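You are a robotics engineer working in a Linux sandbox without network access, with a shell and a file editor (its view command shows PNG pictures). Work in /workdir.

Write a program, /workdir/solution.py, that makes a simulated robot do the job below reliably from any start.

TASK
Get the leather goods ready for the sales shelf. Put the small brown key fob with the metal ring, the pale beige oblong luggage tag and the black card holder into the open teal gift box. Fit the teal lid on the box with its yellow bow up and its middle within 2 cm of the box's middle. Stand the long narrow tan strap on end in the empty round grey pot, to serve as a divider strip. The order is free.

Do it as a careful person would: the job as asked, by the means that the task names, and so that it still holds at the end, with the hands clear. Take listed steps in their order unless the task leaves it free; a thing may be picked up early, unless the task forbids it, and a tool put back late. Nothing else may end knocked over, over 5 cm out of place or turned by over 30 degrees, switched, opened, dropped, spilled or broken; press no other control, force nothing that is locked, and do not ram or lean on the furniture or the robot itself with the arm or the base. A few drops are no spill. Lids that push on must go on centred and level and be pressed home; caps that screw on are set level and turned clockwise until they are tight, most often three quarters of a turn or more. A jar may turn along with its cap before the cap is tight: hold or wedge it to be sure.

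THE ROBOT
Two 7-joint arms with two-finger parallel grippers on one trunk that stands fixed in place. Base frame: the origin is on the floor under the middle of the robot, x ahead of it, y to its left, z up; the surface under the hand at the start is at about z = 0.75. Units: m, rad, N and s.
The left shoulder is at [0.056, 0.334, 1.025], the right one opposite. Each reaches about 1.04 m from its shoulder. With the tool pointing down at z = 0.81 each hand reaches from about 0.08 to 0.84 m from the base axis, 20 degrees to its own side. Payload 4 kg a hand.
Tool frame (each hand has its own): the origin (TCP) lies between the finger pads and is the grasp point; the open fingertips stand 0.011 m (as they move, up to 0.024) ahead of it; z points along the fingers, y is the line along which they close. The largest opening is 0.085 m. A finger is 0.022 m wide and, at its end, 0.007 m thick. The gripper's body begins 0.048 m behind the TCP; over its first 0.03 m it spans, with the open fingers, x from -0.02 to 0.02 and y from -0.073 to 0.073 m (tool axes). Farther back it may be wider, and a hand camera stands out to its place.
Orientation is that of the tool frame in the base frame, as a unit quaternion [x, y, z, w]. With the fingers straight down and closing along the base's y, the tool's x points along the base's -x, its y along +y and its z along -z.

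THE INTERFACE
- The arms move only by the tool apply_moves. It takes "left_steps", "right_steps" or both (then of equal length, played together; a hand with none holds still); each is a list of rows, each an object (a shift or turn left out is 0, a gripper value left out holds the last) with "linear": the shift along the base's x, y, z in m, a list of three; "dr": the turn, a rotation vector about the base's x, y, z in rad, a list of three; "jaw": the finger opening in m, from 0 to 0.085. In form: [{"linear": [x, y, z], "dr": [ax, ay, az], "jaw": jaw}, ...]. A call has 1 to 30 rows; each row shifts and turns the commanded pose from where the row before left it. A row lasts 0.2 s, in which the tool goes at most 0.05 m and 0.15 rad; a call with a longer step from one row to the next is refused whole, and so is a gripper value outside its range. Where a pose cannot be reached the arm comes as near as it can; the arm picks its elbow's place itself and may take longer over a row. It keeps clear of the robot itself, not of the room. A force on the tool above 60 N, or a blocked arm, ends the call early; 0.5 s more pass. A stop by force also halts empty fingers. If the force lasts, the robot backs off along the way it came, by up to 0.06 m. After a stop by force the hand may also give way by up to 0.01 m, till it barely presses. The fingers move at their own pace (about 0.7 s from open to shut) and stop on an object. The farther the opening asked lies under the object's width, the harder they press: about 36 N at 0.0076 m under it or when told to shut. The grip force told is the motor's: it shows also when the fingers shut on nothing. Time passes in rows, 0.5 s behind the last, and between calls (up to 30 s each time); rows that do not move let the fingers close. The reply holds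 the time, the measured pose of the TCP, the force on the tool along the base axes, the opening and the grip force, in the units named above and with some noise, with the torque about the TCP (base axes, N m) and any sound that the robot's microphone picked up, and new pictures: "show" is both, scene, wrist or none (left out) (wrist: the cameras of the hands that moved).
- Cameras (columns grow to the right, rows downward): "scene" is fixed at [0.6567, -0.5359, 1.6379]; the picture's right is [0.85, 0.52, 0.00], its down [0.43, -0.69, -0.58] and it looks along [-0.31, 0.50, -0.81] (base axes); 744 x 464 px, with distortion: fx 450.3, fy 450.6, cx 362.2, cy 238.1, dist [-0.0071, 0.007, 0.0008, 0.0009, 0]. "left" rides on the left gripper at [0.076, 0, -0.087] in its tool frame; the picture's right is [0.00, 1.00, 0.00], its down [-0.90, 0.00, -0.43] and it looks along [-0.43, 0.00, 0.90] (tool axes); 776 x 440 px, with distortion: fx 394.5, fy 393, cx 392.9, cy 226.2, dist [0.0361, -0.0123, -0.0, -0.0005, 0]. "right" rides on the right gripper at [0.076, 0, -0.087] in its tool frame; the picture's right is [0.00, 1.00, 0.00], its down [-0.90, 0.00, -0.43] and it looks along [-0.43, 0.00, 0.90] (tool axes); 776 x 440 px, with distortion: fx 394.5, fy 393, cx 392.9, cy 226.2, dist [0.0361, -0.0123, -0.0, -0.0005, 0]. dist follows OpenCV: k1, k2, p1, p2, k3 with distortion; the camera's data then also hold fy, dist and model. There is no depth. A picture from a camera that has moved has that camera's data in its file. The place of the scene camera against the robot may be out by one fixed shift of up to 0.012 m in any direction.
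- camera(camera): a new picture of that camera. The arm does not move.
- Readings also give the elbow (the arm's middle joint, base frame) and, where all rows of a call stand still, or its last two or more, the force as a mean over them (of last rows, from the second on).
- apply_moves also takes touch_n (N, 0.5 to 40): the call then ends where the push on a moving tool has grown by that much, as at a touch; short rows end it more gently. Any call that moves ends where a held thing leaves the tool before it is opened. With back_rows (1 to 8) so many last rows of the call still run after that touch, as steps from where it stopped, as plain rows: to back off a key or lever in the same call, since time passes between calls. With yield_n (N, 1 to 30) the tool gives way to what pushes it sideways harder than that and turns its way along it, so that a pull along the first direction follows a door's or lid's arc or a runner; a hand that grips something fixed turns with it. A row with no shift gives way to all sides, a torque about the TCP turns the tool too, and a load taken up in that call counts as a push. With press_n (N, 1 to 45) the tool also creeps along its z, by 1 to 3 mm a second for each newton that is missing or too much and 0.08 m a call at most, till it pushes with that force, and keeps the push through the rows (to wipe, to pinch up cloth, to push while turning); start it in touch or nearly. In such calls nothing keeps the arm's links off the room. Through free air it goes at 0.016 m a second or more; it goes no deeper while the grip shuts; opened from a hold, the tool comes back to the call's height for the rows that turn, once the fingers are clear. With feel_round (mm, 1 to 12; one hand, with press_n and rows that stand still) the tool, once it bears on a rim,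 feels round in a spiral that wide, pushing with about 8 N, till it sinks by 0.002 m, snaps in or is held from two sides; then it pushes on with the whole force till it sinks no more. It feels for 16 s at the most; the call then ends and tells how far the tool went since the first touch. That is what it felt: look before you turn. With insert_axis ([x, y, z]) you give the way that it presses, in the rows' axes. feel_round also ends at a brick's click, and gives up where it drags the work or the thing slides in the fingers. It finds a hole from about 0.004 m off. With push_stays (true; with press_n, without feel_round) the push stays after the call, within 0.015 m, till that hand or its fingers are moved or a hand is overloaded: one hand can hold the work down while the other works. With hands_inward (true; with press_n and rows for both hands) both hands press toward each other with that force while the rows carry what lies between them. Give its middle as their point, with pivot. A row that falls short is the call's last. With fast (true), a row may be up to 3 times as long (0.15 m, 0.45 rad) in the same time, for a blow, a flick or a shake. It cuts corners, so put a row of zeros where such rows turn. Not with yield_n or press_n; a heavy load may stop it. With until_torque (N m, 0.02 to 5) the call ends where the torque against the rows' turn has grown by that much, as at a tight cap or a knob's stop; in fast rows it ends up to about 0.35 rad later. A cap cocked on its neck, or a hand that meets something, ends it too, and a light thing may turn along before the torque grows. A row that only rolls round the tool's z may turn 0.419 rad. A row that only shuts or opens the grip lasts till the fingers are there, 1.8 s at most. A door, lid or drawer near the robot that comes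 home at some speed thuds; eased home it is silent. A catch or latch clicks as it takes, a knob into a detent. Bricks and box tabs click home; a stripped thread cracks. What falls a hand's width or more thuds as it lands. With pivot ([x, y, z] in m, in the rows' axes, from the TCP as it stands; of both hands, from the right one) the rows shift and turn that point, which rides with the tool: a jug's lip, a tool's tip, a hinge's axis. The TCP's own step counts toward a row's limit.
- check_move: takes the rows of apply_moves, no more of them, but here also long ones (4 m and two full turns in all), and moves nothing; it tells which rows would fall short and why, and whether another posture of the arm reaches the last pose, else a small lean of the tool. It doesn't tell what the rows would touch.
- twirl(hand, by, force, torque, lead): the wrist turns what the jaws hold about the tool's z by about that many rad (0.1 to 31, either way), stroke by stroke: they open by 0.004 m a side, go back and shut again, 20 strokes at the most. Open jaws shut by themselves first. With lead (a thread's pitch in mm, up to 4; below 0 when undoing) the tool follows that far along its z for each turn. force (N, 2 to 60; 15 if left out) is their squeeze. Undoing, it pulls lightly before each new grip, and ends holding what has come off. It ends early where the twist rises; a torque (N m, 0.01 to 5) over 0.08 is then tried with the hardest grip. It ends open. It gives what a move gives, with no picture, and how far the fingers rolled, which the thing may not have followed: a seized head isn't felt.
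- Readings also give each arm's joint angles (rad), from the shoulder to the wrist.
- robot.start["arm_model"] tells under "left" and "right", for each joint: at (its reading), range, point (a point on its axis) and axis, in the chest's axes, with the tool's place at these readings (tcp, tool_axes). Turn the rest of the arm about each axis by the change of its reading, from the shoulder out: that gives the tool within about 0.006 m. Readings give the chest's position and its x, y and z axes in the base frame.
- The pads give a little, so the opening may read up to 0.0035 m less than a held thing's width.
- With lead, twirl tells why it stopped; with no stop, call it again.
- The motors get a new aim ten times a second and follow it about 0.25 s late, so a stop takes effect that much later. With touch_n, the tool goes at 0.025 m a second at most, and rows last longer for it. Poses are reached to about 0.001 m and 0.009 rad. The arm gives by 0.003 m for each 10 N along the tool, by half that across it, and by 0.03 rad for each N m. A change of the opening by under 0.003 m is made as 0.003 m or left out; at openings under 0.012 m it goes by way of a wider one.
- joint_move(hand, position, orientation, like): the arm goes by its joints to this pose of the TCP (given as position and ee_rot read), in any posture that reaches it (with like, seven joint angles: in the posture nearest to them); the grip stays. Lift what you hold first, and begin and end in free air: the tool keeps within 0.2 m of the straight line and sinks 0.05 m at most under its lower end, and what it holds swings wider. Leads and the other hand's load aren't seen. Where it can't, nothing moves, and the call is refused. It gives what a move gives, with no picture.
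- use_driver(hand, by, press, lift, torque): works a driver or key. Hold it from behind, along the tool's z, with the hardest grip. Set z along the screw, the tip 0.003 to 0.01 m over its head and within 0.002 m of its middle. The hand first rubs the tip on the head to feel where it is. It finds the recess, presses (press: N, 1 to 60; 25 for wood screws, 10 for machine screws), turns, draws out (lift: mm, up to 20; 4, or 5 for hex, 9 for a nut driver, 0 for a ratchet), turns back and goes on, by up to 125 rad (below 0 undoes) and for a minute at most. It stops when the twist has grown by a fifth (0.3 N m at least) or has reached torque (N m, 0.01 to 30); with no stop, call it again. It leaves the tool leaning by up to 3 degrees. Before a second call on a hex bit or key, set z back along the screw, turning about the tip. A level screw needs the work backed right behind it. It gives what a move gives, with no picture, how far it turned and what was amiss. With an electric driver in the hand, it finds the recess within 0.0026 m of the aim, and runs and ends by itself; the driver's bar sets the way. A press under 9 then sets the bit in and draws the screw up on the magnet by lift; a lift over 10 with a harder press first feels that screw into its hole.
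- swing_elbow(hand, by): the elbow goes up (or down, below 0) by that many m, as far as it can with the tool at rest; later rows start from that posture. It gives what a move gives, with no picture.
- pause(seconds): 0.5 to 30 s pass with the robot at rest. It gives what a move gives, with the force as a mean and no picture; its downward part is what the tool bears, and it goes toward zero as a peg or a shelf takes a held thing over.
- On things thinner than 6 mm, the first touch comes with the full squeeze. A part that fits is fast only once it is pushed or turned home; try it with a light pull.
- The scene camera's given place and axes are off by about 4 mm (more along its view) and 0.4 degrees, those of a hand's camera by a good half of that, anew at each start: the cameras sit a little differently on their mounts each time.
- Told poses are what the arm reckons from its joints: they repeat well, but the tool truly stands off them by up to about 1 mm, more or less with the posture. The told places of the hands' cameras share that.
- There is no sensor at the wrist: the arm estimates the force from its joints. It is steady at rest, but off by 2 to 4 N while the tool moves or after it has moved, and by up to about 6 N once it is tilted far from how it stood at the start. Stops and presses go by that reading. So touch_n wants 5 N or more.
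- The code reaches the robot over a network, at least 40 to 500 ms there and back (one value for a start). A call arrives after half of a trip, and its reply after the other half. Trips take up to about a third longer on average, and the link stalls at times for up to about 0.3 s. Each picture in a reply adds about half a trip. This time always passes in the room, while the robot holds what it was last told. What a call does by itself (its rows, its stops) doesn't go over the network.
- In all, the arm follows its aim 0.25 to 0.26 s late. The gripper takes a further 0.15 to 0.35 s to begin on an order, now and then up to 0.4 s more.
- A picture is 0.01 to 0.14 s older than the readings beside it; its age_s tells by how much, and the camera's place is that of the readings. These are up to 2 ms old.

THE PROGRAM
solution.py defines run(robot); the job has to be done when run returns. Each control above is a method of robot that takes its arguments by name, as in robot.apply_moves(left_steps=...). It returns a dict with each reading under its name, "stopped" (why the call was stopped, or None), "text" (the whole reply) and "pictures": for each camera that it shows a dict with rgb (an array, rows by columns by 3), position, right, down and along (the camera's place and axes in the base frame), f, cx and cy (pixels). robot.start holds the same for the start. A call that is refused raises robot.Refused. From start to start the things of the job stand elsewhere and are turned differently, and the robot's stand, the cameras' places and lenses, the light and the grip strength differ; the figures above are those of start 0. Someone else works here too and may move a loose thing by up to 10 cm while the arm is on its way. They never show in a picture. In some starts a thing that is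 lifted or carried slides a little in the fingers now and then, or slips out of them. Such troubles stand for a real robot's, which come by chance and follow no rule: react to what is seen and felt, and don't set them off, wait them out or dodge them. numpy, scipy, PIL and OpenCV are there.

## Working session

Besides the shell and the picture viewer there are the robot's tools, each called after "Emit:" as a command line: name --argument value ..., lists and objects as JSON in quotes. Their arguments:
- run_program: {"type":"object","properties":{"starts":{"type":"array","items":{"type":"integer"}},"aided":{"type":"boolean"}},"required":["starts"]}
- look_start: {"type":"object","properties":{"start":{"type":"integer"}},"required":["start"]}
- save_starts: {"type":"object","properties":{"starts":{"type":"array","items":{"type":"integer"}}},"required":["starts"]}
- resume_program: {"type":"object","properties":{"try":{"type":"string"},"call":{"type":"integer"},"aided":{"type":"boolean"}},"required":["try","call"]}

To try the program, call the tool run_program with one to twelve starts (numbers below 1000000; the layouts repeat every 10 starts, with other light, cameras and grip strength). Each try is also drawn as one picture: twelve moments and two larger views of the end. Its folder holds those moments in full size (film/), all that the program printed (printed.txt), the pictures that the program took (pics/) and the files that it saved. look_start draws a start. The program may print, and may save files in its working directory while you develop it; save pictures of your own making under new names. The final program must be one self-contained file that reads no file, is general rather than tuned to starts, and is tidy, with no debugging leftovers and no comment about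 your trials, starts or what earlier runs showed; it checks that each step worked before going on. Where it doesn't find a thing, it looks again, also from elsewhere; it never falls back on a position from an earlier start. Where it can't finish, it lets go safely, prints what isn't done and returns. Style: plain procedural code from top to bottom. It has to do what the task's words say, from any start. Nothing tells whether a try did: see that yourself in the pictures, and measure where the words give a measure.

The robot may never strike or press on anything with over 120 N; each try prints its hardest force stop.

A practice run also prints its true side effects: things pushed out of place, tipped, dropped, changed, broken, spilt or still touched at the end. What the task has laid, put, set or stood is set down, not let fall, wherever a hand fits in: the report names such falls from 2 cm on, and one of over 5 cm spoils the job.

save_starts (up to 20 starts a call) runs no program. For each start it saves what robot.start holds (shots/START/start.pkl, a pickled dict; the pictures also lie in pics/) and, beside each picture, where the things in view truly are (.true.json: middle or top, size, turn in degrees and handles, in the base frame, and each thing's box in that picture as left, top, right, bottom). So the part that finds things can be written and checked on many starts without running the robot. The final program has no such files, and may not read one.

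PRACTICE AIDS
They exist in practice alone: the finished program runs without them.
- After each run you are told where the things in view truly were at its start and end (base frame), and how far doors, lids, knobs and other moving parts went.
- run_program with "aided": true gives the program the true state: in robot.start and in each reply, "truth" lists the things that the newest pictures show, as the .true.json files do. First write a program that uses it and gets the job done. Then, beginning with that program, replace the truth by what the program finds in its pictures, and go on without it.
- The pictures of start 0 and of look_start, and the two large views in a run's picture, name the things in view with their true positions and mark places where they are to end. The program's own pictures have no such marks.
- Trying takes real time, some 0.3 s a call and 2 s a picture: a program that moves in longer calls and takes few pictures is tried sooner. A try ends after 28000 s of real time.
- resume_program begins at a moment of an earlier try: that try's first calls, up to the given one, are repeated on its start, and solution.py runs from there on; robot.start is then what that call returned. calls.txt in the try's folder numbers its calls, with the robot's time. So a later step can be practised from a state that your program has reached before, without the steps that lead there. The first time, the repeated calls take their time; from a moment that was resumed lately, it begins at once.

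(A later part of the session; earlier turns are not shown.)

```bash
cd /workdir && cmp dev/sol.py solution.py && wc -l dev/sol.py && sed -n 1,480p dev/sol.py
```

```text
1410 dev/sol.py
"""Pack the key fob, luggage tag and card holder into the gift box, fit its lid and stand the strap in the pot."""
from contextlib import suppress

import cv2
import numpy as np
from scipy.optimize import least_squares
from scipy.spatial.transform import Rotation

TABLE = 0.75
CLEAR = TABLE + 0.21                      # height at which a hand and its load pass over the things
AREA = (0.22, 0.88, -0.62, 0.62)          # x and y limits of the search
CELL = 0.003                              # side of a cell in the map of the bare table
UP = np.array([0.0, 0.0, 1.0])
SIDE = {'left': 1, 'right': -1}
GOODS = ('card holder', 'luggage tag', 'key fob')
FACES = ('card holder', 'upturned card holder')
TALL = ('box', 'lid', 'pot')
RIM = TABLE + 0.097                       # height of the box's rim
FLOOR = 0.004                             # thickness of the box's and the pot's bottom
LID_DEPTH = 0.026                         # how far the lid goes down over the rim
LEAN = 0.2                                # how far the strap leans towards the pot's rim when it is let go
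PATIENCE = 900                            # seconds after which the work on one thing is given up
REACH = 0.69                              # how far from its shoulder a hand can work, pointing down
POSTURE = [0, 0.1, 0, 1.6, 0, 1.4, 2.0]   # joint angles of a resting arm, elbow up and far from all limits

# A stance is the tool's (x, y, z, yaw, tilt, roll); at zero angles the fingers point down, the camera on the
# robot's side. These are the left hand's; the right hand's are their mirror images.
REST = (0.38, 0.36, 1.12, 1.2, 0, 0)
SURVEY = ((0.36, 0.25, 1.17, 0, 0, 0), (0.47, 0.2, 1.1, 0, 0, 0), (0.46, 0.27, 1.1, np.pi, 0, 0),
          (0.45, 0.25, 0.95, np.pi, 0, 0), (0.44, 0.25, 0.95, 0, 0, 0))
LOOKOUTS = ((0.38, 0.05, 1.15, 0, 0, 0), (0.56, 0.02, 1.1, 0, 0, 0), (0.52, 0.02, 1.1, np.pi, 0, 0),
            (0.46, 0.3, 1.12, np.pi / 2, 0, 0), (0.38, 0.3, 1.15, 0.1, 0, 0))

# Colours as ranges of (log R/G, log B/G, log G), counted from the colour of the cutting mat.
COLOURS = {
    'brown': ((0.55, -0.60, -2.0), (0.90, -0.20, -0.1)),
    'tan': ((0.42, -0.58, -1.5), (0.68, -0.24, 0.3)),
    'shaded tan': ((0.42, -0.60, -2.6), (0.90, -0.20, 0.3)),
    'beige': ((0.31, -0.40, -1.2), (0.48, -0.15, 0.6)),
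    'yellow': ((0.12, -1.30, -1.3), (0.55, -0.15, 0.9)),
    'black': ((0.12, -0.15, -3.0), (0.36, 0.10, -0.7)),
    'grey': ((0.13, -0.13, -1.5), (0.31, 0.05, 0.8)),
    'white': ((0.05, -0.10, -0.3), (0.31, 0.16, 0.8)),
    'teal': ((-3.0, -0.10, -2.2), (-0.11, 0.18, 0.4)),
    'slate': ((-0.25, -0.03, -3.5), (0.17, 0.28, -0.6)),
    'mat': ((-0.10, -0.08, -0.8), (0.13, 0.08, 0.7)),
}


# ---------------------------------------------------------------- geometry

def turn(vector):
    return Rotation.from_rotvec(vector).as_matrix()


def pose_of(position, axes=np.eye(3)):
    pose = np.eye(4)
    pose[:3, :3], pose[:3, 3] = axes, position
    return pose


def flat_pose(position, yaw):
    return pose_of(position, turn(UP * yaw))


def carry(pose, points):
    return np.asarray(points) @ pose[:3, :3].T + pose[:3, 3]


def yaw_of(pose):
    return np.arctan2(pose[1, 0], pose[0, 0])


def heading(yaw):
    return np.array([np.cos(yaw), np.sin(yaw), 0.0])


def nearest(angle, period, wanted):
    """The angle plus the whole number of periods that brings it nearest to the wanted one."""
    return angle + np.round((wanted - angle) / period) * period


def lattice(xs, ys, zs):
    return np.stack(np.meshgrid(xs, ys, zs, indexing='ij'), -1).reshape(-1, 3).astype(float)


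def patch(half_x, half_y, z, nx, ny):
    return lattice(np.linspace(-half_x, half_x, nx), np.linspace(-half_y, half_y, ny), [z])


def sides(half_x, half_y, z, corner=0.0, step=0.003):
    """Points along the straight sides of a rectangle, each followed by its outward normal."""
    rows = []
    for sign in (-1, 1):
        for x in np.linspace(corner - half_x, half_x - corner, max(3, int(2 * (half_x - corner) / step))):
            rows.append([x, sign * half_y, z, 0, sign, 0])
        for y in np.linspace(corner - half_y, half_y - corner, max(3, int(2 * (half_y - corner) / step))):
            rows.append([sign * half_x, y, z, sign, 0, 0])
    return np.array(rows)


def circle(radius, z, count):
    normals = np.array([heading(angle) for angle in np.arange(count) * 2 * np.pi / count])
    return np.hstack([normals * radius + UP * z, normals])


# ---------------------------------------------------------------- the things
# A thing's frame lies on its underside, with x along its length.
#   half, height, body: the room that it takes up      period: the turn after which it looks the same
#   colour, core, z: its main colour, the half width of the area so coloured and the height of that area
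#   marks: (points, colour, whether the points have that colour)
#   edge: its outline, across which tone @ contrast falls by more than step on the way out
#   foot: the height of the outline where a side faces the camera
#   notch: points in it and points beside it, which are darker

def leather_piece(half_x, half_y, corner, colour):
    return {
        'half': (half_x, half_y), 'height': 0.003, 'period': np.pi, 'colour': colour, 'core': half_y, 'z': 0.003,
        'body': sides(half_x, half_y, 0.003, corner / 2, 0.01)[:, :3],
        'marks': [(patch(half_x - 0.005, half_y - 0.004, 0.003, 8, 4), colour, True),
                  (sides(half_x + 0.005, half_y + 0.005, 0.003, 0.005, 0.009)[:, :3], colour, False)],
        'edge': sides(half_x, half_y, 0.0028, corner, 0.002), 'foot': 0.0002, 'contrast': (1, -1, 0), 'step': 0.2}


def key_fob():
    """Found by its leather part, which tapers from a round tail to the ring on the -x side."""
    edge, tail = sides(0.025, 0.0107, 0.0028, 0.004, 0.002), circle(0.0114, 0.0028, 36) + [0.0136, 0, 0, 0, 0, 0]
    edge[:, 1] *= 1 + 5 * edge[:, 0]
    return {
        **leather_piece(0.025, 0.011, 0.006, 'brown'), 'half': (0.047, 0.0135), 'height': 0.007, 'period': 2 * np.pi,
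        'body': np.vstack([patch(0.036, 0.0135, 0.003, 5, 2), patch(0.047, 0.005, 0.003, 2, 2)]),
        'edge': np.vstack([edge[edge[:, 0] < 0.0136], tail[tail[:, 0] > 0.015]])}


def card_holder():
    """Found by its black pocket; the thin grey flap stands out on the +y side."""
    edge = sides(0.0503, 0.0293, 0, 0.005, 0.002)
    edge[:, 2] = 0.0044 + edge[:, 1] * 0.062
    ring = sides(0.056, 0.035, 0.003, 0.005, 0.01)
    return {
        'half': (0.051, 0.04), 'height': 0.007, 'period': 2 * np.pi, 'colour': 'black', 'core': 0.029, 'z': 0.004,
        'body': np.vstack([lattice([-0.0505, 0.0505], [-0.028, 0, 0.035], [0.003]),
                           lattice([-0.041, 0, 0.041], [-0.0295, 0.044], [0.003])]),
        'marks': [(patch(0.045, 0.021, 0.004, 8, 5) - [0, 0.003, 0], 'black', True),
                  (ring[ring[:, 4] < 1, :3], 'black', False),
                  (patch(0.04, 0.002, 0.001, 8, 2) + [0, 0.036, 0], 'grey', True)],
        'edge': edge[(edge[:, 4] < 1) | (abs(edge[:, 0]) > 0.04)], 'foot': 0.0005, 'contrast': (0, 0, -1), 'step': 0.2,
        'notch': (patch(0.004, 0.002, 0.003, 3, 3) + [0, 0.0255, 0],
                  lattice([-0.019, -0.016, 0.016, 0.019], [0.023, 0.026], [0.006]))}


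def upturned_card_holder():
    """Black all over; the flap's wavy edge may lie on either side."""
    piece = leather_piece(0.0503, 0.0373, 0.008, 'black')
    edge = piece['edge'][(piece['edge'][:, 4] == 0) | (abs(piece['edge'][:, 0]) < 0.018)] + [0, 0, 0.002, 0, 0, 0]
    return {**piece, 'height': 0.007, 'z': 0.005, 'edge': edge, 'foot': 0.002, 'contrast': (0, 0, -1)}


def box_lid():
    """The ribbon runs along y."""
    plain = [-0.063, -0.05, -0.035, 0.035, 0.05, 0.063]
    edge = sides(0.0694, 0.0694, 0.027, 0.008)
    return {
        'half': (0.0695, 0.0695), 'height': 0.052, 'period': np.pi, 'colour': 'teal', 'core': 0.069, 'z': 0.029,
        'body': lattice([-0.0695, 0.0695], [-0.0695, 0.0695], [0, 0.028]),
        'marks': [(lattice(plain, plain, [0.029]), 'teal', True),
                  (lattice([-0.004, 0.004], [-0.063, -0.054, -0.045, 0.045, 0.054, 0.063], [0.029]), 'yellow', True),
                  (sides(0.09, 0.09, 0.012, 0.01, 0.02)[:, :3], 'teal', False)],
        'edge': edge[abs(edge[:, 0]) > 0.013], 'foot': 0.0, 'contrast': (-1, 0, 0), 'step': 0.08}


def gift_box():
    """Found by its grey inside, which ends at the thin teal rim."""
    return {
        'half': (0.0655, 0.0655), 'height': 0.097, 'period': np.pi / 2, 'colour': 'grey', 'core': 0.064, 'z': 0.097,
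        'body': lattice([-0.0655, 0.0655], [-0.0655, 0.0655], [0, 0.097]),
        'marks': [(sides(0.058, 0.058, 0.097, 0, 0.012)[:, :3], 'grey', True),
                  (patch(0.04, 0.04, 0.097, 4, 4), 'mat', False),
                  (sides(0.07, 0.07, 0.097, 0, 0.012)[:, :3], 'grey', False)],
        'edge': sides(0.0641, 0.0641, 0.097, 0.003), 'contrast': (1, 0, 0), 'step': 0.06}


def round_pot():
    """Found by its dark mouth."""
    return {
        'half': (0, 0), 'radius': 0.032, 'height': 0.085, 'period': 0.1, 'colour': 'slate', 'core': 0.03, 'z': 0.085,
        'body': np.vstack([circle(0.032, 0, 12), circle(0.032, 0.085, 12)])[:, :3],
        'marks': [(np.vstack([circle(0.025, 0.085, 20), circle(0.012, 0.085, 8)])[:, :3], 'slate', True),
                  (circle(0.038, 0.085, 24)[:, :3], 'slate', False)],
        'edge': circle(0.031, 0.085, 60), 'contrast': (0, 0, -1), 'step': 0.2}


THINGS = {
    'card holder': card_holder(),
    'upturned card holder': upturned_card_holder(),
    'luggage tag': leather_piece(0.05, 0.03, 0.008, 'beige'),
    'key fob': key_fob(),
    'strap': leather_piece(0.065, 0.015, 0.007, 'tan'),
    'lid': box_lid(),
    'box': gift_box(),
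    'pot': round_pot(),
}

# How each is taken: its width in the fingers, the opening before, the height of the fingertips on it, the tool's
# skew and roll against it, and the choices of (shift along the thing, tilt), best first.
UPRIGHT = ((0, 0), (0, 0.2), (0, -0.2))
GRIPS = {
    'card holder': {'width': 0.0592, 'open': 0.07, 'z': 0, 'skew': 0, 'roll': -0.035, 'choices': UPRIGHT},
    'upturned card holder': {'width': 0.0745, 'open': 0.085, 'z': 0, 'skew': 0, 'roll': 0, 'choices': ((0.033, 0.4),)},
    'luggage tag': {'width': 0.0595, 'open': 0.072, 'z': 0, 'skew': 0, 'roll': 0, 'choices': UPRIGHT},
    'key fob': {'width': 0.0224, 'open': 0.036, 'z': 0, 'skew': 0, 'roll': 0, 'choices': UPRIGHT},
    'strap': {'width': 0.0295, 'open': 0.044, 'z': 0, 'skew': 0, 'roll': 0, 'choices': ((-0.04, -0.26), (-0.04, -0.1))},
    'lid': {'width': 0.018, 'open': 0.04, 'z': 0.029, 'skew': 0.13, 'roll': 0, 'choices': ((0, 0),)},
}


# ---------------------------------------------------------------- the hand

def fingertip(width):
    """How far the fingertips stand ahead of the tool's origin at this opening."""
    return np.sqrt(0.0575 ** 2 - (width / 2 - 0.0055) ** 2) - 0.033


def finger_blocks(width):
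    """Both fingers as tapered blocks in the tool frame; each end of a block is (x0, x1, y0, y1, z)."""
    tip, pad, knuckle = fingertip(width), width / 2, 0.063 + width * 0.07
    finger = [((-0.011, 0.011, pad, pad + 0.007, tip), (-0.011, 0.011, pad, pad + 0.015, tip - 0.035)),
              ((-0.014, 0.014, pad, pad + 0.015, tip - 0.033), (-0.014, 0.014, pad, pad + 0.031, tip - 0.047)),
              ((-0.014, 0.014, pad, pad + 0.031, tip - 0.047), (-0.014, 0.014, 0.03, knuckle, -0.07)),
              ((-0.02, 0.02, pad + 0.006, pad + 0.018, tip - 0.04), (-0.02, 0.02, 0.008, 0.025, -0.078)),
              ((-0.014, 0.014, 0.03, knuckle, -0.07), (-0.014, 0.014, 0.03, knuckle, -0.09))]
    return finger + [[(x0, x1, -y1, -y0, z) for x0, x1, y0, y1, z in block] for block in finger]


def hand_points(width):
    """Points that fill the fingers, the palm, the camera and the wrist."""
    body = [((-0.0375, 0.0375, -0.0375, 0.0375, -0.075), (-0.046, 0.046, -0.046, 0.046, -0.135)),
            ((-0.065, 0.096, -0.021, 0.021, -0.082), (-0.065, 0.096, -0.021, 0.021, -0.12)),
            ((-0.046, 0.08, -0.046, 0.046, -0.135), (-0.046, 0.08, -0.046, 0.046, -0.17))]
    points = []
    for front, back in np.array(finger_blocks(width) + body):
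        for x0, x1, y0, y1, z in np.linspace(front, back, 2 + int(abs(front[4] - back[4]) / 0.012)):
            points.append(lattice(np.linspace(x0, x1, 2 + int((x1 - x0) / 0.016)),
                                  np.linspace(y0, y1, 2 + int((y1 - y0) / 0.016)), [z]))
    return np.vstack(points)


def stance_pose(stance):
    return pose_of(stance[:3], Rotation.from_euler('ZYX', stance[3:] + np.pi * np.array([0, 1, 0])).as_matrix())


def stance_of(pose, yaw):
    """The stance for a pose of the tool, within half a turn of the given yaw."""
    return np.r_[pose[:3, 3], nearest(np.arctan2(-pose[1, 0], -pose[0, 0]), 2 * np.pi, yaw),
                 np.arcsin(pose[2, 0]), np.arctan2(-pose[2, 1], -pose[2, 2])]


def at_height(stance, z):
    return np.r_[stance[:2], z, stance[3:]]


def shifted(stance, shift):
    return np.r_[stance[:3] + shift, stance[3:]]


def mirrored(hand, stance):
    return np.array(stance, float) * [1, SIDE[hand], 1, SIDE[hand], 1, 1]


def other(hand):
    return 'left' if hand == 'right' else 'right'


def from_shoulder(hand, position):
    return position[..., :3] - np.array([0.06, SIDE[hand] * 0.33, 1.025])


def wrist_yaw(hand, position, turned):
    """The yaw at which the wrist, working at this position, stands so far from the start of its one full turn."""
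    way = from_shoulder(hand, position)
    return np.arctan2(way[1], way[0]) + SIDE[hand] * turned


def drawn_in(hand, stance):
    """The downward stance, brought as much nearer to the shoulder as the arm's length asks."""
    wrist = from_shoulder(hand, stance) + 0.31 * UP
    share = np.sqrt(0.715 ** 2 - wrist[2] ** 2) / np.hypot(*wrist[:2])
    return shifted(stance, min(0, share - 1) * wrist * [1, 1, 0])


# ---------------------------------------------------------------- pictures

def project(view, points):
    local = (np.asarray(points) - view['eye']) @ view['axes']
    depth = np.maximum(local[..., 2], 0.01)
    x, y = np.clip(local[..., 0] / depth, -1.8, 1.8), np.clip(local[..., 1] / depth, -1.8, 1.8)
    k1, k2, p1, p2, k3 = view['dist']
    r2 = np.minimum(x * x + y * y, 2)
    gain = 1 + r2 * (k1 + r2 * (k2 + r2 * k3))
    return np.stack([view['cx'] + view['f'] * (x * gain + 2 * p1 * x * y + p2 * (r2 + 2 * x * x)),
                     view['cy'] + view['fy'] * (y * gain + p1 * (r2 + 2 * y * y) + 2 * p2 * x * y)], -1)


def sample(image, pixels):
    pixels = pixels.astype(np.float32)
    return cv2.remap(image, pixels[..., 0], pixels[..., 1], cv2.INTER_LINEAR)


def mask_at(mask, pixels):
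    """The mask at these pixels, False outside the picture."""
    column, row = np.moveaxis(np.rint(pixels).astype(int), -1, 0)
    inside = (column >= 0) & (column < mask.shape[1]) & (row >= 0) & (row < mask.shape[0])
    return inside & mask[np.where(inside, row, 0), np.where(inside, column, 0)]


def level_grid(step, z=TABLE, area=AREA):
    x, y = np.meshgrid(np.arange(area[0], area[1], step), np.arange(area[2], area[3], step))
    return np.stack([x, y, np.full(x.shape, z)], -1)


def hide(view, corners, margin):
    """The view without the pixels that the hull of these corners covers."""
    mask = view['clear'].astype(np.uint8)
    hull = cv2.convexHull(np.rint(project(view, corners)).astype(np.int32))
    cv2.fillConvexPoly(mask, hull, 0)
    cv2.polylines(mask, [hull], True, 0, 2 * margin)
    return {**view, 'clear': mask > 0}


def remount(view, mount):
    """The view after a small shift and turn of the camera on its mount."""
    return {**view, 'eye': view['eye'] + view['axes'] @ mount[:3], 'axes': view['axes'] @ turn(mount[3:])}


def tones_of(rgb, mat):
    """The picture as (log R/G, log B/G, log G), counted from the mat's. Where red is clipped, it is judged by blue."""
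    red, green, blue = cv2.split(np.log(cv2.GaussianBlur(rgb.astype(np.float32), (0, 0), 0.7) + 4))
    tone = np.dstack([red - green, blue - green, green]) - np.float32(mat)
    clipped = red > np.log(254)
    tone[clipped, 0] = np.maximum(tone[clipped, 0], np.minimum(0.5, 0.19 - 0.7 * tone[clipped, 1]))
    return tone


def make_view(picture, tool, width, mount, mat):
    """A picture's tones, with its camera and the pixels that the fingers leave clear."""
    tone = tones_of(picture['rgb'], mat)
    view = remount({
        'eye': np.array(picture['position'], float),
        'axes': np.array([picture['right'], picture['down'], picture['along']], float).T,
        'f': picture['f'], 'fy': picture.get('fy', picture['f']), 'cx': picture['cx'], 'cy': picture['cy'],
        'dist': picture.get('dist', [0.0] * 5), 'tool': tool, 'tone': tone,
        'clear': np.pad(np.ones(np.array(tone.shape[:2]) - 2, bool), 1)}, mount)
    for block in finger_blocks(width):
        view = hide(view, carry(tool, np.vstack([lattice(end[:2], end[2:4], end[4:]) for end in block])), 3)
    return view


def coloured(view, colour):
    return (cv2.inRange(view['tone'], *COLOURS[colour]) > 0) & view['clear']


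def light_at(view, points):
    """The brightness of those of the points that are in view."""
    pixels = project(view, points)
    return sample(view['tone'], pixels[None])[0, mask_at(view['clear'], pixels), 2]


def mat_tone(views):
    """The tone of the cutting mat. It covers a third of the table or more, and only a few things are less red."""
    tones = []
    for view in views:
        pixels = project(view, level_grid(0.006))
        tones.append(sample(view['tone'], pixels)[mask_at(view['clear'], pixels)])
    tones = np.vstack(tones)
    order = np.argsort(tones[:, 0])
    mat = np.median(tones[order[len(order) // 6:len(order) // 3]], 0)
    for _ in range(5):
        mat = np.median(tones[np.hypot(*(tones - mat)[:, :2].T) < 0.08], 0)
    return mat


def texture_matches(first, second, half=13, reach=14):
    """Pairs of places, in pixels, at which two maps of the table show the same texture."""
    mask = np.pad((first[1] & second[1])[30:-30, 30:-30], 30)
    corners = cv2.goodFeaturesToTrack(np.clip(first[0], -0.1, 0.1), 150, 0.05, 15, mask=mask, blockSize=9)
    pairs, wide = [], half + reach
    for x, y in [] if corners is None else corners[:, 0].astype(int):
        score = cv2.matchTemplate(second[0][y - wide:y + wide + 1, x - wide:x + wide + 1],
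                                  first[0][y - half:y + half + 1, x - half:x + half + 1], cv2.TM_CCOEFF_NORMED)
        _, best, _, (i, j) = cv2.minMaxLoc(score)
        if best > 0.85 and 0 < i < 2 * reach and 0 < j < 2 * reach:
            before, after = score[[j, j - 1], [i - 1, i]], score[[j, j + 1], [i + 1, i]]
            fine = (after - before) / (2 * np.maximum(2 * best - before - after, 1e-6))
            pairs.append([[x, y], fine + [x + i - reach, y + j - reach]])
    return np.array(pairs)


def find_mount(views):
    """The shift and turn of the camera on its mount with which its views of the table agree best."""
    grid, maps, matches = level_grid(0.001), [], []
    for view in views:
        pixels = project(view, grid)
        light = sample(np.ascontiguousarray(view['tone'][..., 2]), pixels)
        maps.append((cv2.GaussianBlur(light, (0, 0), 1) - cv2.GaussianBlur(light, (0, 0), 4),
                     cv2.erode(mask_at(view['clear'], pixels).astype(np.uint8), np.ones((41, 41), np.uint8))))
    for i in range(len(views)):
        for j in range(i):
            pairs = texture_matches(maps[i], maps[j])
            if len(pairs) > 3:
                places = grid[0, 0] + np.pad(pairs * 0.001, ((0, 0), (0, 0), (0, 1)))
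                matches.append([(views[k], (places[:, n] - views[k]['eye']) @ views[k]['axes'])
                                for n, k in enumerate((i, j))])

    def on_table(view, rays, mount):
        view = remount(view, mount)
        rays = rays @ view['axes'].T
        return (view['eye'] + rays * (TABLE - view['eye'][2]) / rays[:, 2:])[:, :2].ravel()

    def misfit(mount):
        gaps = [(on_table(*first, mount) - on_table(*second, mount)) / 0.0005 for first, second in matches]
        return np.concatenate(gaps + [mount / 0.004])

    mount = np.zeros(6)
    for scale in (4, 1):
        mount = least_squares(misfit, mount, loss='cauchy', f_scale=scale, x_scale=0.001).x
    return mount


# ---------------------------------------------------------------- finding a thing in a picture

LYING = np.array([0.02, 0.02, 1e-5, 1e-5, 1e-5, 0.3])
GRIPPED = np.array([0.02, 0.02, 0.01, 1e-5, 0.1, 0.3])
LOOSE = np.array([0.02, 0.02, 0.01, 0.1, 0.1, 0.3])


def colour_agreement(view, thing, poses):
    """For each pose: how well the colours agree with the thing's marks, and which share of it is in view."""
    agreement, seen = [], []
    for points, colour, wanted in thing['marks']:
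        pixels = project(view, points @ poses[:, :3, :3].transpose(0, 2, 1) + poses[:, None, :3, 3])
        clear = mask_at(view['clear'], pixels)
        right = clear & (mask_at(coloured(view, colour), pixels) == wanted)
        agreement.append((right.sum(1) + 1) / (clear.sum(1) + 1))
        seen.append(clear.mean(1))
    return np.prod(agreement, 0), seen[0]


def likely_poses(view, thing, base, area):
    """The few poses in the area at which the colours suggest the thing, lying flat at the height base."""
    step = thing['core'] / 10 + 0.002
    grid = level_grid(step, base + thing['z'], area)
    pixels, size = project(view, grid), (int(thing['core'] * 1.6 / step) | 1,) * 2
    shown = cv2.blur(mask_at(coloured(view, thing['colour']), pixels).astype(np.float32), size)
    clear = cv2.blur(mask_at(view['clear'], pixels).astype(np.float32), size)
    spots = grid[(shown > 0.45 * clear) & (clear > 0.1)] - UP * thing['z']
    if not len(spots):
        return []
    yaws = np.arange(0, thing['period'], 0.11)
    poses = np.tile([flat_pose(np.zeros(3), yaw) for yaw in yaws], (len(spots), 1, 1))
    poses[:, :3, 3] = np.repeat(spots, len(yaws), 0)
    agreement, seen = np.hstack([colour_agreement(view, thing, poses[i:i + 5000]) for i in range(0, len(poses), 5000)])
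    score, found = agreement * np.minimum(1, seen / 0.6), []
    while len(found) < 4 and score.max() > 0.2:
        found.append(poses[score.argmax()])
        near = np.linalg.norm(poses[:, :3, 3] - found[-1][:3, 3], axis=1) < 0.02
        score[near & (poses[:, :3, 0] @ found[-1][:3, 0] > 0)] = 0
    return found


def find_edges(view, thing, pose, reach):
    """Search across the thing's outline for the picture's edges. For each point of the outline this gives the point,
    the edge's pixel, the direction of the search, the pixels to a millimetre, and whether it is visible and found."""
    edge, normal = thing['edge'][:, :3].copy(), thing['edge'][:, 3:] @ pose[:3, :3].T
    edge[np.sum((view['eye'] - carry(pose, edge)) * normal, 1) > 0, 2] = thing.get('foot', thing['z'])
    points = carry(pose, edge)
    pixels = project(view, points)
    along = project(view, points + np.cross(pose[:3, 2], normal) * 0.001) - pixels
    across = along[:, ::-1] * [1, -1] / np.maximum(np.linalg.norm(along, axis=1, keepdims=True), 1e-9)
    per_mm = np.sum((project(view, points + normal * 0.001) - pixels) * across, 1)
    across *= np.sign(per_mm)[:, None]
```

```bash
cd /workdir && sed -n 480,950p dev/sol.py
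```

```text
    across *= np.sign(per_mm)[:, None]
    span = int(2 * max(2, reach * 1000 * np.median(abs(per_mm)))) + 4
    line = pixels[:, None] + np.arange(-span, span + 1)[:, None] / 2 * across[:, None]
    clear, profile = mask_at(view['clear'], line), sample(view['tone'] @ np.float32(thing['contrast']), line)
    fall = (profile[:, :-6] - profile[:, 6:]) * (clear[:, :-6] & clear[:, 6:])
    peak = fall[:, 1:-1].argmax(1) + 1
    before, top, after = (fall[np.arange(len(edge)), peak + k] for k in (-1, 0, 1))
    fine = np.clip((after - before) / (2 * np.maximum(2 * top - before - after, 1e-6)), -1, 1)
    visible = clear[:, span - 4:span + 5].all(1)
    target = pixels + ((peak + 3 - span + fine) / 2)[:, None] * across
    return edge, target, across, abs(per_mm), visible, visible & (top > thing['step'])


def fit_thing(view, name, pose, freedom=LYING, reaches=(0.007, 0.004, 0.002)):
    """Pull the thing's outline onto the picture's edges; freedom is how far the pose may give along and about its
    axes. Returns the pose, how well outline and colours agree (0 to 1) and the share of the outline in view."""
    thing, start, change = THINGS[name], pose, np.zeros(6)
    for reach in reaches:
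        edge, target, across, per_mm, visible, found = find_edges(view, thing, pose, reach)
        if found.sum() < 10:
            return pose, 0.0, visible.mean()

        def misfit(change):
            pixels = project(view, carry(start @ pose_of(change[:3], turn(change[3:])), edge))
            return np.r_[np.sum((pixels - target) * across, 1)[found], change / freedom]

        scale = max(0.7, reach * 250 * np.median(per_mm))
        change = least_squares(misfit, change, loss='cauchy', f_scale=scale, x_scale=freedom).x
        pose = start @ pose_of(change[:3], turn(change[3:]))
    fitting = np.sum(abs(misfit(change)[:-6]) < np.maximum(1, reach * 500 * per_mm[found])) / visible.sum()
    return pose, fitting * colour_agreement(view, thing, pose[None])[0][0], visible.mean()


def notch_shows(view, thing, pose):
    if 'notch' not in thing:
        return True
    inside, beside = (np.median(sample(view['tone'], project(view, carry(pose, [points])))[0, :, 2])
                      for points in thing['notch'])
    return inside > beside + 0.2


def sightings(view, name, area=AREA, least_visible=0.7, base=TABLE):
    """The poses at which the view shows the thing, as (score, pose). On the table it lies flat."""
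    found = []
    for pose in likely_poses(view, THINGS[name], base, area):
        if base > TABLE:
            pose, _, _ = fit_thing(view, name, pose, LOOSE, (0.014, 0.01))
        pose, quality, visible = fit_thing(view, name, pose, LOOSE if base > TABLE else LYING)
        enough = 0.45 if name in TALL else 0.45 + 1.5 * (1 - visible)
        if quality > enough and visible > least_visible and notch_shows(view, THINGS[name], pose):
            found.append((quality * visible, pose))
    return found


def best_of(found):
    """The pose of the best sighting; sightings at the same place back each other up."""
    scores, poses = (np.array(column) for column in zip(*found))
    together = np.linalg.norm(poses[:, None, :3, 3] - poses[:, :3, 3], axis=2) < 0.01
    return poses[np.argmax(4 * scores + together @ scores)]


def around(pose, reach):
    return pose[0, 3] - reach, pose[0, 3] + reach, pose[1, 3] - reach, pose[1, 3] + reach


# ---------------------------------------------------------------- moving and looking

def tool_pose(job, hand):
    reading = job['reading']
    return pose_of(reading[hand + '_position'], Rotation.from_quat(reading[hand + '_ee_rot']).as_matrix())


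def opening(job, hand):
    return job['reading'][hand + '_gripper_width']


def grips(job, hand):
    return job['reading'][hand + '_grasp_force'] > 8 and opening(job, hand) > 0.002


def holds(job, hand, name):
    return grips(job, hand) and abs(opening(job, hand) - GRIPS[name]['width']) < 0.004


def steps_along(path, step=0.04, swing=0.14):
    """The path of stances, filled in so that no shift is longer than step and no turn wider than swing."""
    stances = [path[0]]
    for start, end in zip(path, path[1:]):
        change = end - start
        count = int(max(np.linalg.norm(change[:3]) / step, np.linalg.norm(change[3:]) / swing)) + 1
        stances += list(np.linspace(start, end, count + 1)[1:])
    return np.array(stances)


def swept(path, points):
    """Where the points of the tool frame are at each small step of the path."""
    stances = steps_along(path, 0.02, 0.1)
    axes = Rotation.from_euler('ZYX', stances[:, 3:] + [0, np.pi, 0]).as_matrix()
    return np.asarray(points) @ axes.transpose(0, 2, 1) + stances[:, None, :3]


def rows_along(stances):
    poses = [stance_pose(stance) for stance in stances]
    return [{'linear': (end - start)[:3, 3].tolist(),
             'dr': Rotation.from_matrix(end[:3, :3] @ start[:3, :3].T).as_rotvec().tolist()}
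            for start, end in zip(poses, poses[1:])]


def arrived(job, hand, stance):
    """Whether the hand is at the stance; the commanded stance is kept in step either way."""
    gap = np.linalg.inv(stance_pose(stance)) @ tool_pose(job, hand)
    there = (not job['reading']['stopped'] and np.linalg.norm(gap[:3, 3]) < 0.007
             and Rotation.from_matrix(gap[:3, :3]).magnitude() < 0.03)
    job['aim'][hand] = stance if there else stance_of(tool_pose(job, hand), (job['aim'][hand][3] + stance[3]) / 2)
    return there


def touched(job):
    return 'force on the tool changed' in (job['reading']['stopped'] or '')


def move(job, hand, *path, jaw=None, step=0.04, touch=None):
    """Go straight from stance to stance. True if the hand got to the last.
    With touch, a move straight down stops at a push of so many newtons."""
    stances = steps_along([job['aim'][hand], *path], step)
    for i in range(0, len(stances) - 1, 30):
        part = stances[i:i + 31]
        rows = rows_along(part)
        if jaw is not None:
            rows[0]['jaw'] = jaw
        job['reading'] = job['robot'].apply_moves(**{hand + '_steps': rows}, **({'touch_n': touch} if touch else {}))
        if not arrived(job, hand, part[-1]):
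            if touched(job):
                job['aim'][hand] = at_height(part[-1], job['aim'][hand][2])
            return False
    return True


def move_both(job, stance):
    """Bring the left hand to the stance and the right hand to its mirror image, with open fingers."""
    rows = {hand: rows_along(steps_along([job['aim'][hand], mirrored(hand, stance)])) for hand in SIDE}
    count = max(len(own) for own in rows.values())
    for own in rows.values():
        own += [{'linear': [0, 0, 0]}] * (count - len(own))
        own[0]['jaw'] = 0.085
    for i in range(0, count, 30):
        job['reading'] = job['robot'].apply_moves(**{hand + '_steps': rows[hand][i:i + 30] for hand in SIDE})
    for hand in SIDE:
        arrived(job, hand, mirrored(hand, stance))


def set_jaw(job, hand, width):
    job['reading'] = job['robot'].apply_moves(**{hand + '_steps': [{'jaw': width}] + [{'linear': [0, 0, 0]}] * 2})


def rise(job, hand, z=CLEAR):
    """Go straight up to the height, on from wherever a stop ends the move."""
    for _ in range(3):
        if job['aim'][hand][2] < z - 0.002:
            move(job, hand, at_height(job['aim'][hand], z), step=0.025)


def rest(job, hand):
    """Bring the hand to its resting place, and unwind the arm if it has strayed from its plain posture."""
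    stance = mirrored(hand, REST)
    if np.linalg.norm(job['aim'][hand] - stance) > 0.01:
        rise(job, hand)
        move(job, hand, stance)
    if abs(np.subtract(job['reading'][hand + '_joint angles'], POSTURE)).max() > 0.6:
        orientation = Rotation.from_matrix(stance_pose(stance)[:3, :3]).as_quat()
        with suppress(job['robot'].Refused):
            job['reading'] = job['robot'].joint_move(
                hand=hand, position=stance[:3].tolist(), orientation=orientation.tolist(), like=POSTURE)
            arrived(job, hand, stance)


def travel(job, hand, stance, jaw=None):
    """Go over everything to a stance in free air, with the other hand out of the way."""
    rest(job, other(hand))
    rise(job, hand)
    return move(job, hand, stance, jaw=jaw)


def in_reach(job, hand, path):
    stances = steps_along([job['aim'][hand], *path], 0.06, 0.2)
    rows = rows_along(stances[np.linspace(0, len(stances) - 1, min(len(stances), 31)).round().astype(int)])
    return 'every row is in reach' in job['robot'].check_move(**{hand + '_steps': rows})['text']


def settle(job, hand):
    """Let the hand come to rest, and count its further moves from where it then is."""
    job['reading'] = job['robot'].pause(seconds=0.5)
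    job['aim'][hand] = np.r_[tool_pose(job, hand)[:3, 3], job['aim'][hand][3:]]


def snapshot(job, hand):
    settle(job, hand)
    return job['robot'].camera(camera=hand)['pictures'][hand], tool_pose(job, hand), opening(job, hand)


def look(job, hand):
    return make_view(*snapshot(job, hand), job['mount'][hand], job['mat'][hand])


def past_tall_things(job, view, name=None):
    """The view without what the tops of the box, the lid and the pot cover, unless the thing is one of these."""
    for tall in TALL:
        if name not in TALL and tall in job['where']:
            body = THINGS[tall]['body']
            view = hide(view, carry(job['where'][tall], body[body[:, 2] > 0]), 2)
    return view


def map_table(job, view):
    """Add to the map where the view shows the bare table, and return those pixels."""
    view = past_tall_things(job, view)
    bare = (coloured(view, 'mat') | coloured(view, 'white')).astype(np.uint8)
    bare = cv2.morphologyEx(bare, cv2.MORPH_CLOSE, np.ones((11, 11), np.uint8)) > 0
    job['table'] = job['table'] | mask_at(bare, project(view, level_grid(CELL)))
    return bare


def survey(job):
    """Look over the table with both hands, calibrate their cameras on it and note where the things are."""
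    shots = {hand: [] for hand in SIDE}
    for stance in SURVEY:
        move_both(job, stance)
        for hand in SIDE:
            shots[hand].append(snapshot(job, hand))
    move_both(job, REST)
    for hand in SIDE:
        views = [make_view(*shot, np.zeros(6), np.zeros(3)) for shot in shots[hand]]
        job['mat'][hand], job['mount'][hand] = mat_tone(views), find_mount(views)
        job['survey'] += [make_view(*shot, job['mount'][hand], job['mat'][hand]) for shot in shots[hand][:3]]
    for name in (*TALL, *GOODS, 'strap'):
        found = [sighting for view in job['survey'] for sighting in sightings(past_tall_things(job, view, name), name)]
        if found:
            job['where'][name] = job['surveyed'][name] = best_of(found)
    for view in job['survey']:
        view['bare'] = map_table(job, view)


def near(job, name, target):
    return all(thing in job['where'] for thing in (name, target)) and np.linalg.norm(
        job['where'][name][:2, 3] - job['where'][target][:2, 3]) < 0.15


def notice(job, view, name, least_visible=0.7):
    """Note where the view shows the thing, if it does: near its last place if that is known, else anywhere.
    A poor likeness of a piece counts only on what was bare table. Once they have been moved, the lid may lie on the
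    box and the card holder on either face."""
    area = around(job['where'][name], 0.16) if name in job['where'] else AREA
    for face in FACES if name in FACES and FACES[0] in job['moved'] else [name]:
        found = sightings(past_tall_things(job, view, name), face, area, least_visible)
        found = [(score, pose) for score, pose in found if name in TALL or score > 0.7
                 or is_table(job, carry(pose, THINGS[face]['marks'][0][0])).mean() > 0.5]
        if name == 'lid' and name in job['moved'] and 'box' in job['where']:
            found += sightings(view, name, around(job['where']['box'], 0.14), least_visible, RIM - LID_DEPTH / 2)
        if found:
            job['where'].pop(name, None)
            job['where'][face] = best_of(found)
            return True
    return False


def look_down(job, hand, position, yaw):
    travel(job, hand, drawn_in(hand, np.r_[position[:2], CLEAR + 0.03, yaw, 0, 0]), 0.085)
    view = look(job, hand)
    map_table(job, view)
    return view


def nearer_hand(position):
    return 'left' if position[1] > 0 else 'right'


def find_stray(job, views, name):
    """The middle of a patch of the piece's colour that the views show over what was bare table, or None.
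    This finds a piece that leans on something or lies askew on it."""
    thing, last = THINGS[name], job['where'][name]
    ground = level_grid(0.004, TABLE, around(last, 0.16))
    points = ground + np.arange(0.003, 0.07, 0.005)[:, None, None, None] * UP
    votes = sum(mask_at(coloured(view, thing['colour']), project(view, points)).astype(int) for view in views)
    votes *= is_open(job, ground.reshape(-1, 3), [name, 'lid']).reshape(ground.shape[:2])
    for least in (4, 3, 2):
        level = (votes >= least).sum((1, 2)).argmax()
        _, patches = cv2.connectedComponents((votes[level] >= least).astype(np.uint8))
        sizes = np.bincount(patches.ravel(), minlength=2)[1:]
        if sizes.max() * 0.004 ** 2 > thing['half'][0] * thing['core']:
            return points[level][patches == sizes.argmax() + 1].mean(0)
    return None


def search(job, name):
    """Look for the thing from all sides of its last place, square to the box's walls, then over the whole table.
    A piece that has slipped and doesn't lie flat is slid to open table, to be found there next time."""
    hand, views = 'left', []
    if name in job['where']:
        last = job['where'][name][:3, 3]
        hand = nearer_hand(last)
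        first = nearest(yaw_of(job['where'].get('box', np.eye(4))), np.pi / 2, wrist_yaw(hand, last, 0.8))
        for yaw in first + SIDE[hand] * np.arange(4) * np.pi / 2:
            spot = last - 0.07 * heading(yaw)
            views.append(look_down(job, hand, spot, np.clip(yaw, *sorted(wrist_yaw(hand, spot, np.array([0.2, 6]))))))
            if notice(job, views[-1], name):
                return True
        stray = find_stray(job, views, name) if name in job['moved'] and name != 'lid' else None
        if stray is not None:
            job['where'][name] = flat_pose(np.r_[stray[:2], TABLE], yaw_of(job['where'][name]))
            make_room(job, hand, name, stray[2] - TABLE + 0.02)
            return False
        del job['where'][name]
    for hand in (hand, other(hand)):
        for stance in LOOKOUTS:
            travel(job, hand, mirrored(hand, stance), 0.085)
            if notice(job, look(job, hand), name):
                return True
    return False


def look_over(job, hand, name, yaw):
    """Look at the thing from above, and at the tall things round it. Returns the view if it shows the thing."""
    view = look_down(job, hand, job['where'][name][:3, 3], yaw)
    for tall in TALL:
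        covered = 'lid' in job['moved'] and tall != 'pot' and near(job, 'lid', 'box')
        if tall != name and tall in job['where'] and not covered:
            notice(job, view, tall)
    return view if notice(job, view, name) else None


# ---------------------------------------------------------------- planning

def gaps(places, points, skip=()):
    """For each point: the distance from it, and all above it, to the nearest of the things other than skip.
    Inside a thing it is below zero."""
    least = np.full(len(points), 0.03)
    for name, pose in places.items():
        if name not in skip:
            thing, local = THINGS[name], (points - pose[:3, 3]) @ pose[:3, :3]
            out = abs(local[:, :2]) - thing['half']
            beside = np.hypot(*np.maximum(out, 0).T) + np.minimum(out.max(1), 0) - thing.get('radius', 0)
            least = np.minimum(least, np.maximum(beside, local[:, 2] - thing['height']))
    return least


def room(job, points, skip):
    return gaps(job['where'], points, skip).min()


def stack_of(job, name):
    """The piece and what it lies on: flat pieces that it overlaps, or the lid if its middle is over that."""
    pose, stack = job['where'][name], [name]
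    inner = carry(pose, patch(THINGS[name]['half'][0] - 0.003, THINGS[name]['core'] - 0.003, 0, 9, 5))
    for below, place in job['where'].items():
        points = pose[None, :3, 3] if below == 'lid' else inner
        if below not in ('box', 'pot') and gaps({below: place}, points).min() < 0:
            stack.append(below)
    return stack


def is_table(job, points):
    """For each point: whether the bare table has been seen under it, or a thing of the job stood there."""
    bare = mask_at(job['table'], (points[:, :2] - AREA[::2]) / CELL)
    return bare | (gaps(job['surveyed'], points * [1, 1, 0] + UP * TABLE) < 0.02)


def is_open(job, points, skip):
    """For each point: whether it has the table under it, with nothing on it other than skip."""
    return is_table(job, points) & (gaps(job['where'], points * [1, 1, 0] + UP * TABLE, skip) > 0.005)


def risk(job, points):
    """A cost for bringing the raised parts of the hand where no picture of the survey saw through to the table,
    and its lowest parts where the table has not been seen bare."""
    height = points[:, 2] - TABLE
    raised, low = points[(height > 0.04) & (height < 0.16)], points[height < 0.015]
    free = np.any([mask_at(view['bare'], project(view, raised)) for view in job['survey']], 0)
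    return np.sum(~free) / max(1, len(raised)) + np.sum(~is_table(job, low)) / max(1, len(low)) / 2


def span(job, hand, name):
    return np.hypot(*from_shoulder(hand, job['where'][name][:3, 3])[:2])


def choose_hand(job, name, target):
    """The hand that reaches the thing and has the shorter way to it and to its target."""
    spans = {hand: (span(job, hand, name), span(job, hand, target)) for hand in SIDE}
    return min(SIDE, key=lambda hand: (max(spans[hand][0], REACH), max(spans[hand])))


def touching(spot, angles, width):
    """The stance in which the fingertips, so far open, just touch a level surface with their middle at the spot."""
    axes = stance_pose(np.r_[0, 0, 0, angles])[:3, :3]
    tips = patch(0.011, width / 2 + 0.005, fingertip(width), 2, 2) @ axes.T
    return np.r_[spot[:2] - tips.mean(0)[:2], spot[2] - tips[:, 2].min(), angles]


def grasps(job, hand, name, pose, skip):
    """The ways to take the thing at this pose, best first, as (cost, the hand's room to all but skip, stance)."""
    grip, found = GRIPS[name], []
    points = hand_points(grip['open'])
    for flip in (0, np.pi):
        for rank, (along, tilt) in enumerate(grip['choices']):
            angles = grip['skew'] + flip, tilt, grip['roll'] * np.cos(flip)
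            tool = pose @ stance_pose(touching(heading(flip) * along + UP * grip['z'], angles, grip['open']))
            stance, placed = stance_of(tool, wrist_yaw(hand, pose[:3, 3], np.pi)), carry(tool, points)
            free, turned = room(job, placed, skip), abs(stance[3] - wrist_yaw(hand, pose[:3, 3], 0))
            cost = max(0, 1 - free / 0.015) + 0.5 * (rank > 0) + 2 * risk(job, placed) + 0.05 * abs(turned - 1.9)
            if 0.1 < turned < 2 * np.pi - 0.2:
                found.append((cost, free, stance))
    return sorted(found, key=lambda grasp: grasp[0])


def failures(stances, stance, slack=np.inf):
    """How many of the failed stances are near this one, and turned by less than slack against it."""
    return sum(np.linalg.norm(stance[:2] - failed[:2]) < 0.1 and np.linalg.norm(stance[3:] - failed[3:]) < slack
               for failed in stances)


def choose_grasp(job, hand, name):
    """The best and least tried way to take the thing; None if it is a piece that had better be slid elsewhere."""
    options = grasps(job, hand, name, job['where'][name], stack_of(job, name))
    for _, free, stance in sorted(options, key=lambda grasp: failures(job['failed'], grasp[2], 0.1)):
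        hopeless = name != 'lid' and failures(job['failed'], stance) >= 2
        if free > 0.005 and not hopeless and in_reach(job, hand, [at_height(stance, CLEAR - 0.03), stance]):
            return stance
    return None


def vain_slides(job, name):
    """The earlier slides that left the piece where it is, as (stance, shift)."""
    here = job['where'][name][:3, 3]
    return [(stance, shift) for place, stance, shift in job['slid'] if np.linalg.norm(here - place) < 0.015]


def slide_shifts(job, hand, name):
    """Shifts that bring a flat piece to open table where the hand has room to take it, best first, as (cost, shift)."""
    pose, thing, stack, found = job['where'][name], THINGS[name], stack_of(job, name), []
    body, outline = carry(pose, thing['body']), carry(pose, sides(*np.add(thing['half'], 0.012), 0, 0, 0.01)[:, :3])
    for distance in (0.02, 0.035, 0.05, 0.07, 0.09, 0.13):
        for way in np.arange(16) * np.pi / 8:
            shift = heading(way) * distance
            passed = np.vstack([body + shift * share for share in (0.25, 0.5, 0.75, 1)])
            if room(job, passed, stack) > min(room(job, body, stack), 0.008) - 0.001:
                free = max(grasp[1] for grasp in grasps(job, hand, name, pose_of(shift) @ pose, [name]))
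                taken = sum(1 - is_open(job, outline + shift * share, [name]).mean() for share in (0.5, 1, 1))
                tried = sum(vain @ heading(way) > 0.4 * np.linalg.norm(vain) for _, vain in vain_slides(job, name))
                if free > 0.012:
                    found.append((5 * distance - 20 * min(free, 0.022) + taken + tried / 2, shift))
    return sorted(found, key=lambda slide: slide[0])


def pressing_spot(job, name, shift):
    """Where to press on a flat piece to slide it: a little ahead of its middle, but not where it lies on something."""
    pose, thing = job['where'][name], THINGS[name]
    spots = carry(pose, np.vstack([thing['marks'][0][0], [0, 0, thing['z']]]) * [0.8, 0.6, 1])
    ahead = pose[:3, 3] + shift / np.linalg.norm(shift) * thing['core'] / 2
    return spots[np.argmin(np.linalg.norm(spots - ahead, axis=1) + ~is_open(job, spots, [name]))]


def slides(job, hand, name):
    """Ways to slide a flat piece with the lowest edge of the shut fingertips, best first, as (cost, stance, shift)."""
    fist, tips, stack, found = hand_points(0), patch(0.011, 0.006, fingertip(0), 2, 2), stack_of(job, name), []
    tried = [stance for stance, _ in vain_slides(job, name)]
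    for cost, shift in slide_shifts(job, hand, name)[:8]:
        spot = pressing_spot(job, name, shift)
        for turned in np.arange(0.4, 4.4, 0.2):
            for lean in ((0, 0), (0.3, 0), (-0.3, 0), (0, 0.55), (0, -0.55)):
                angles = wrist_yaw(hand, spot, turned), *lean
                corners = carry(stance_pose(np.r_[0, 0, 0, angles]), tips)
                stance = np.r_[spot - corners[corners[:, 2] < corners[:, 2].min() + 0.001].mean(0), angles]
```

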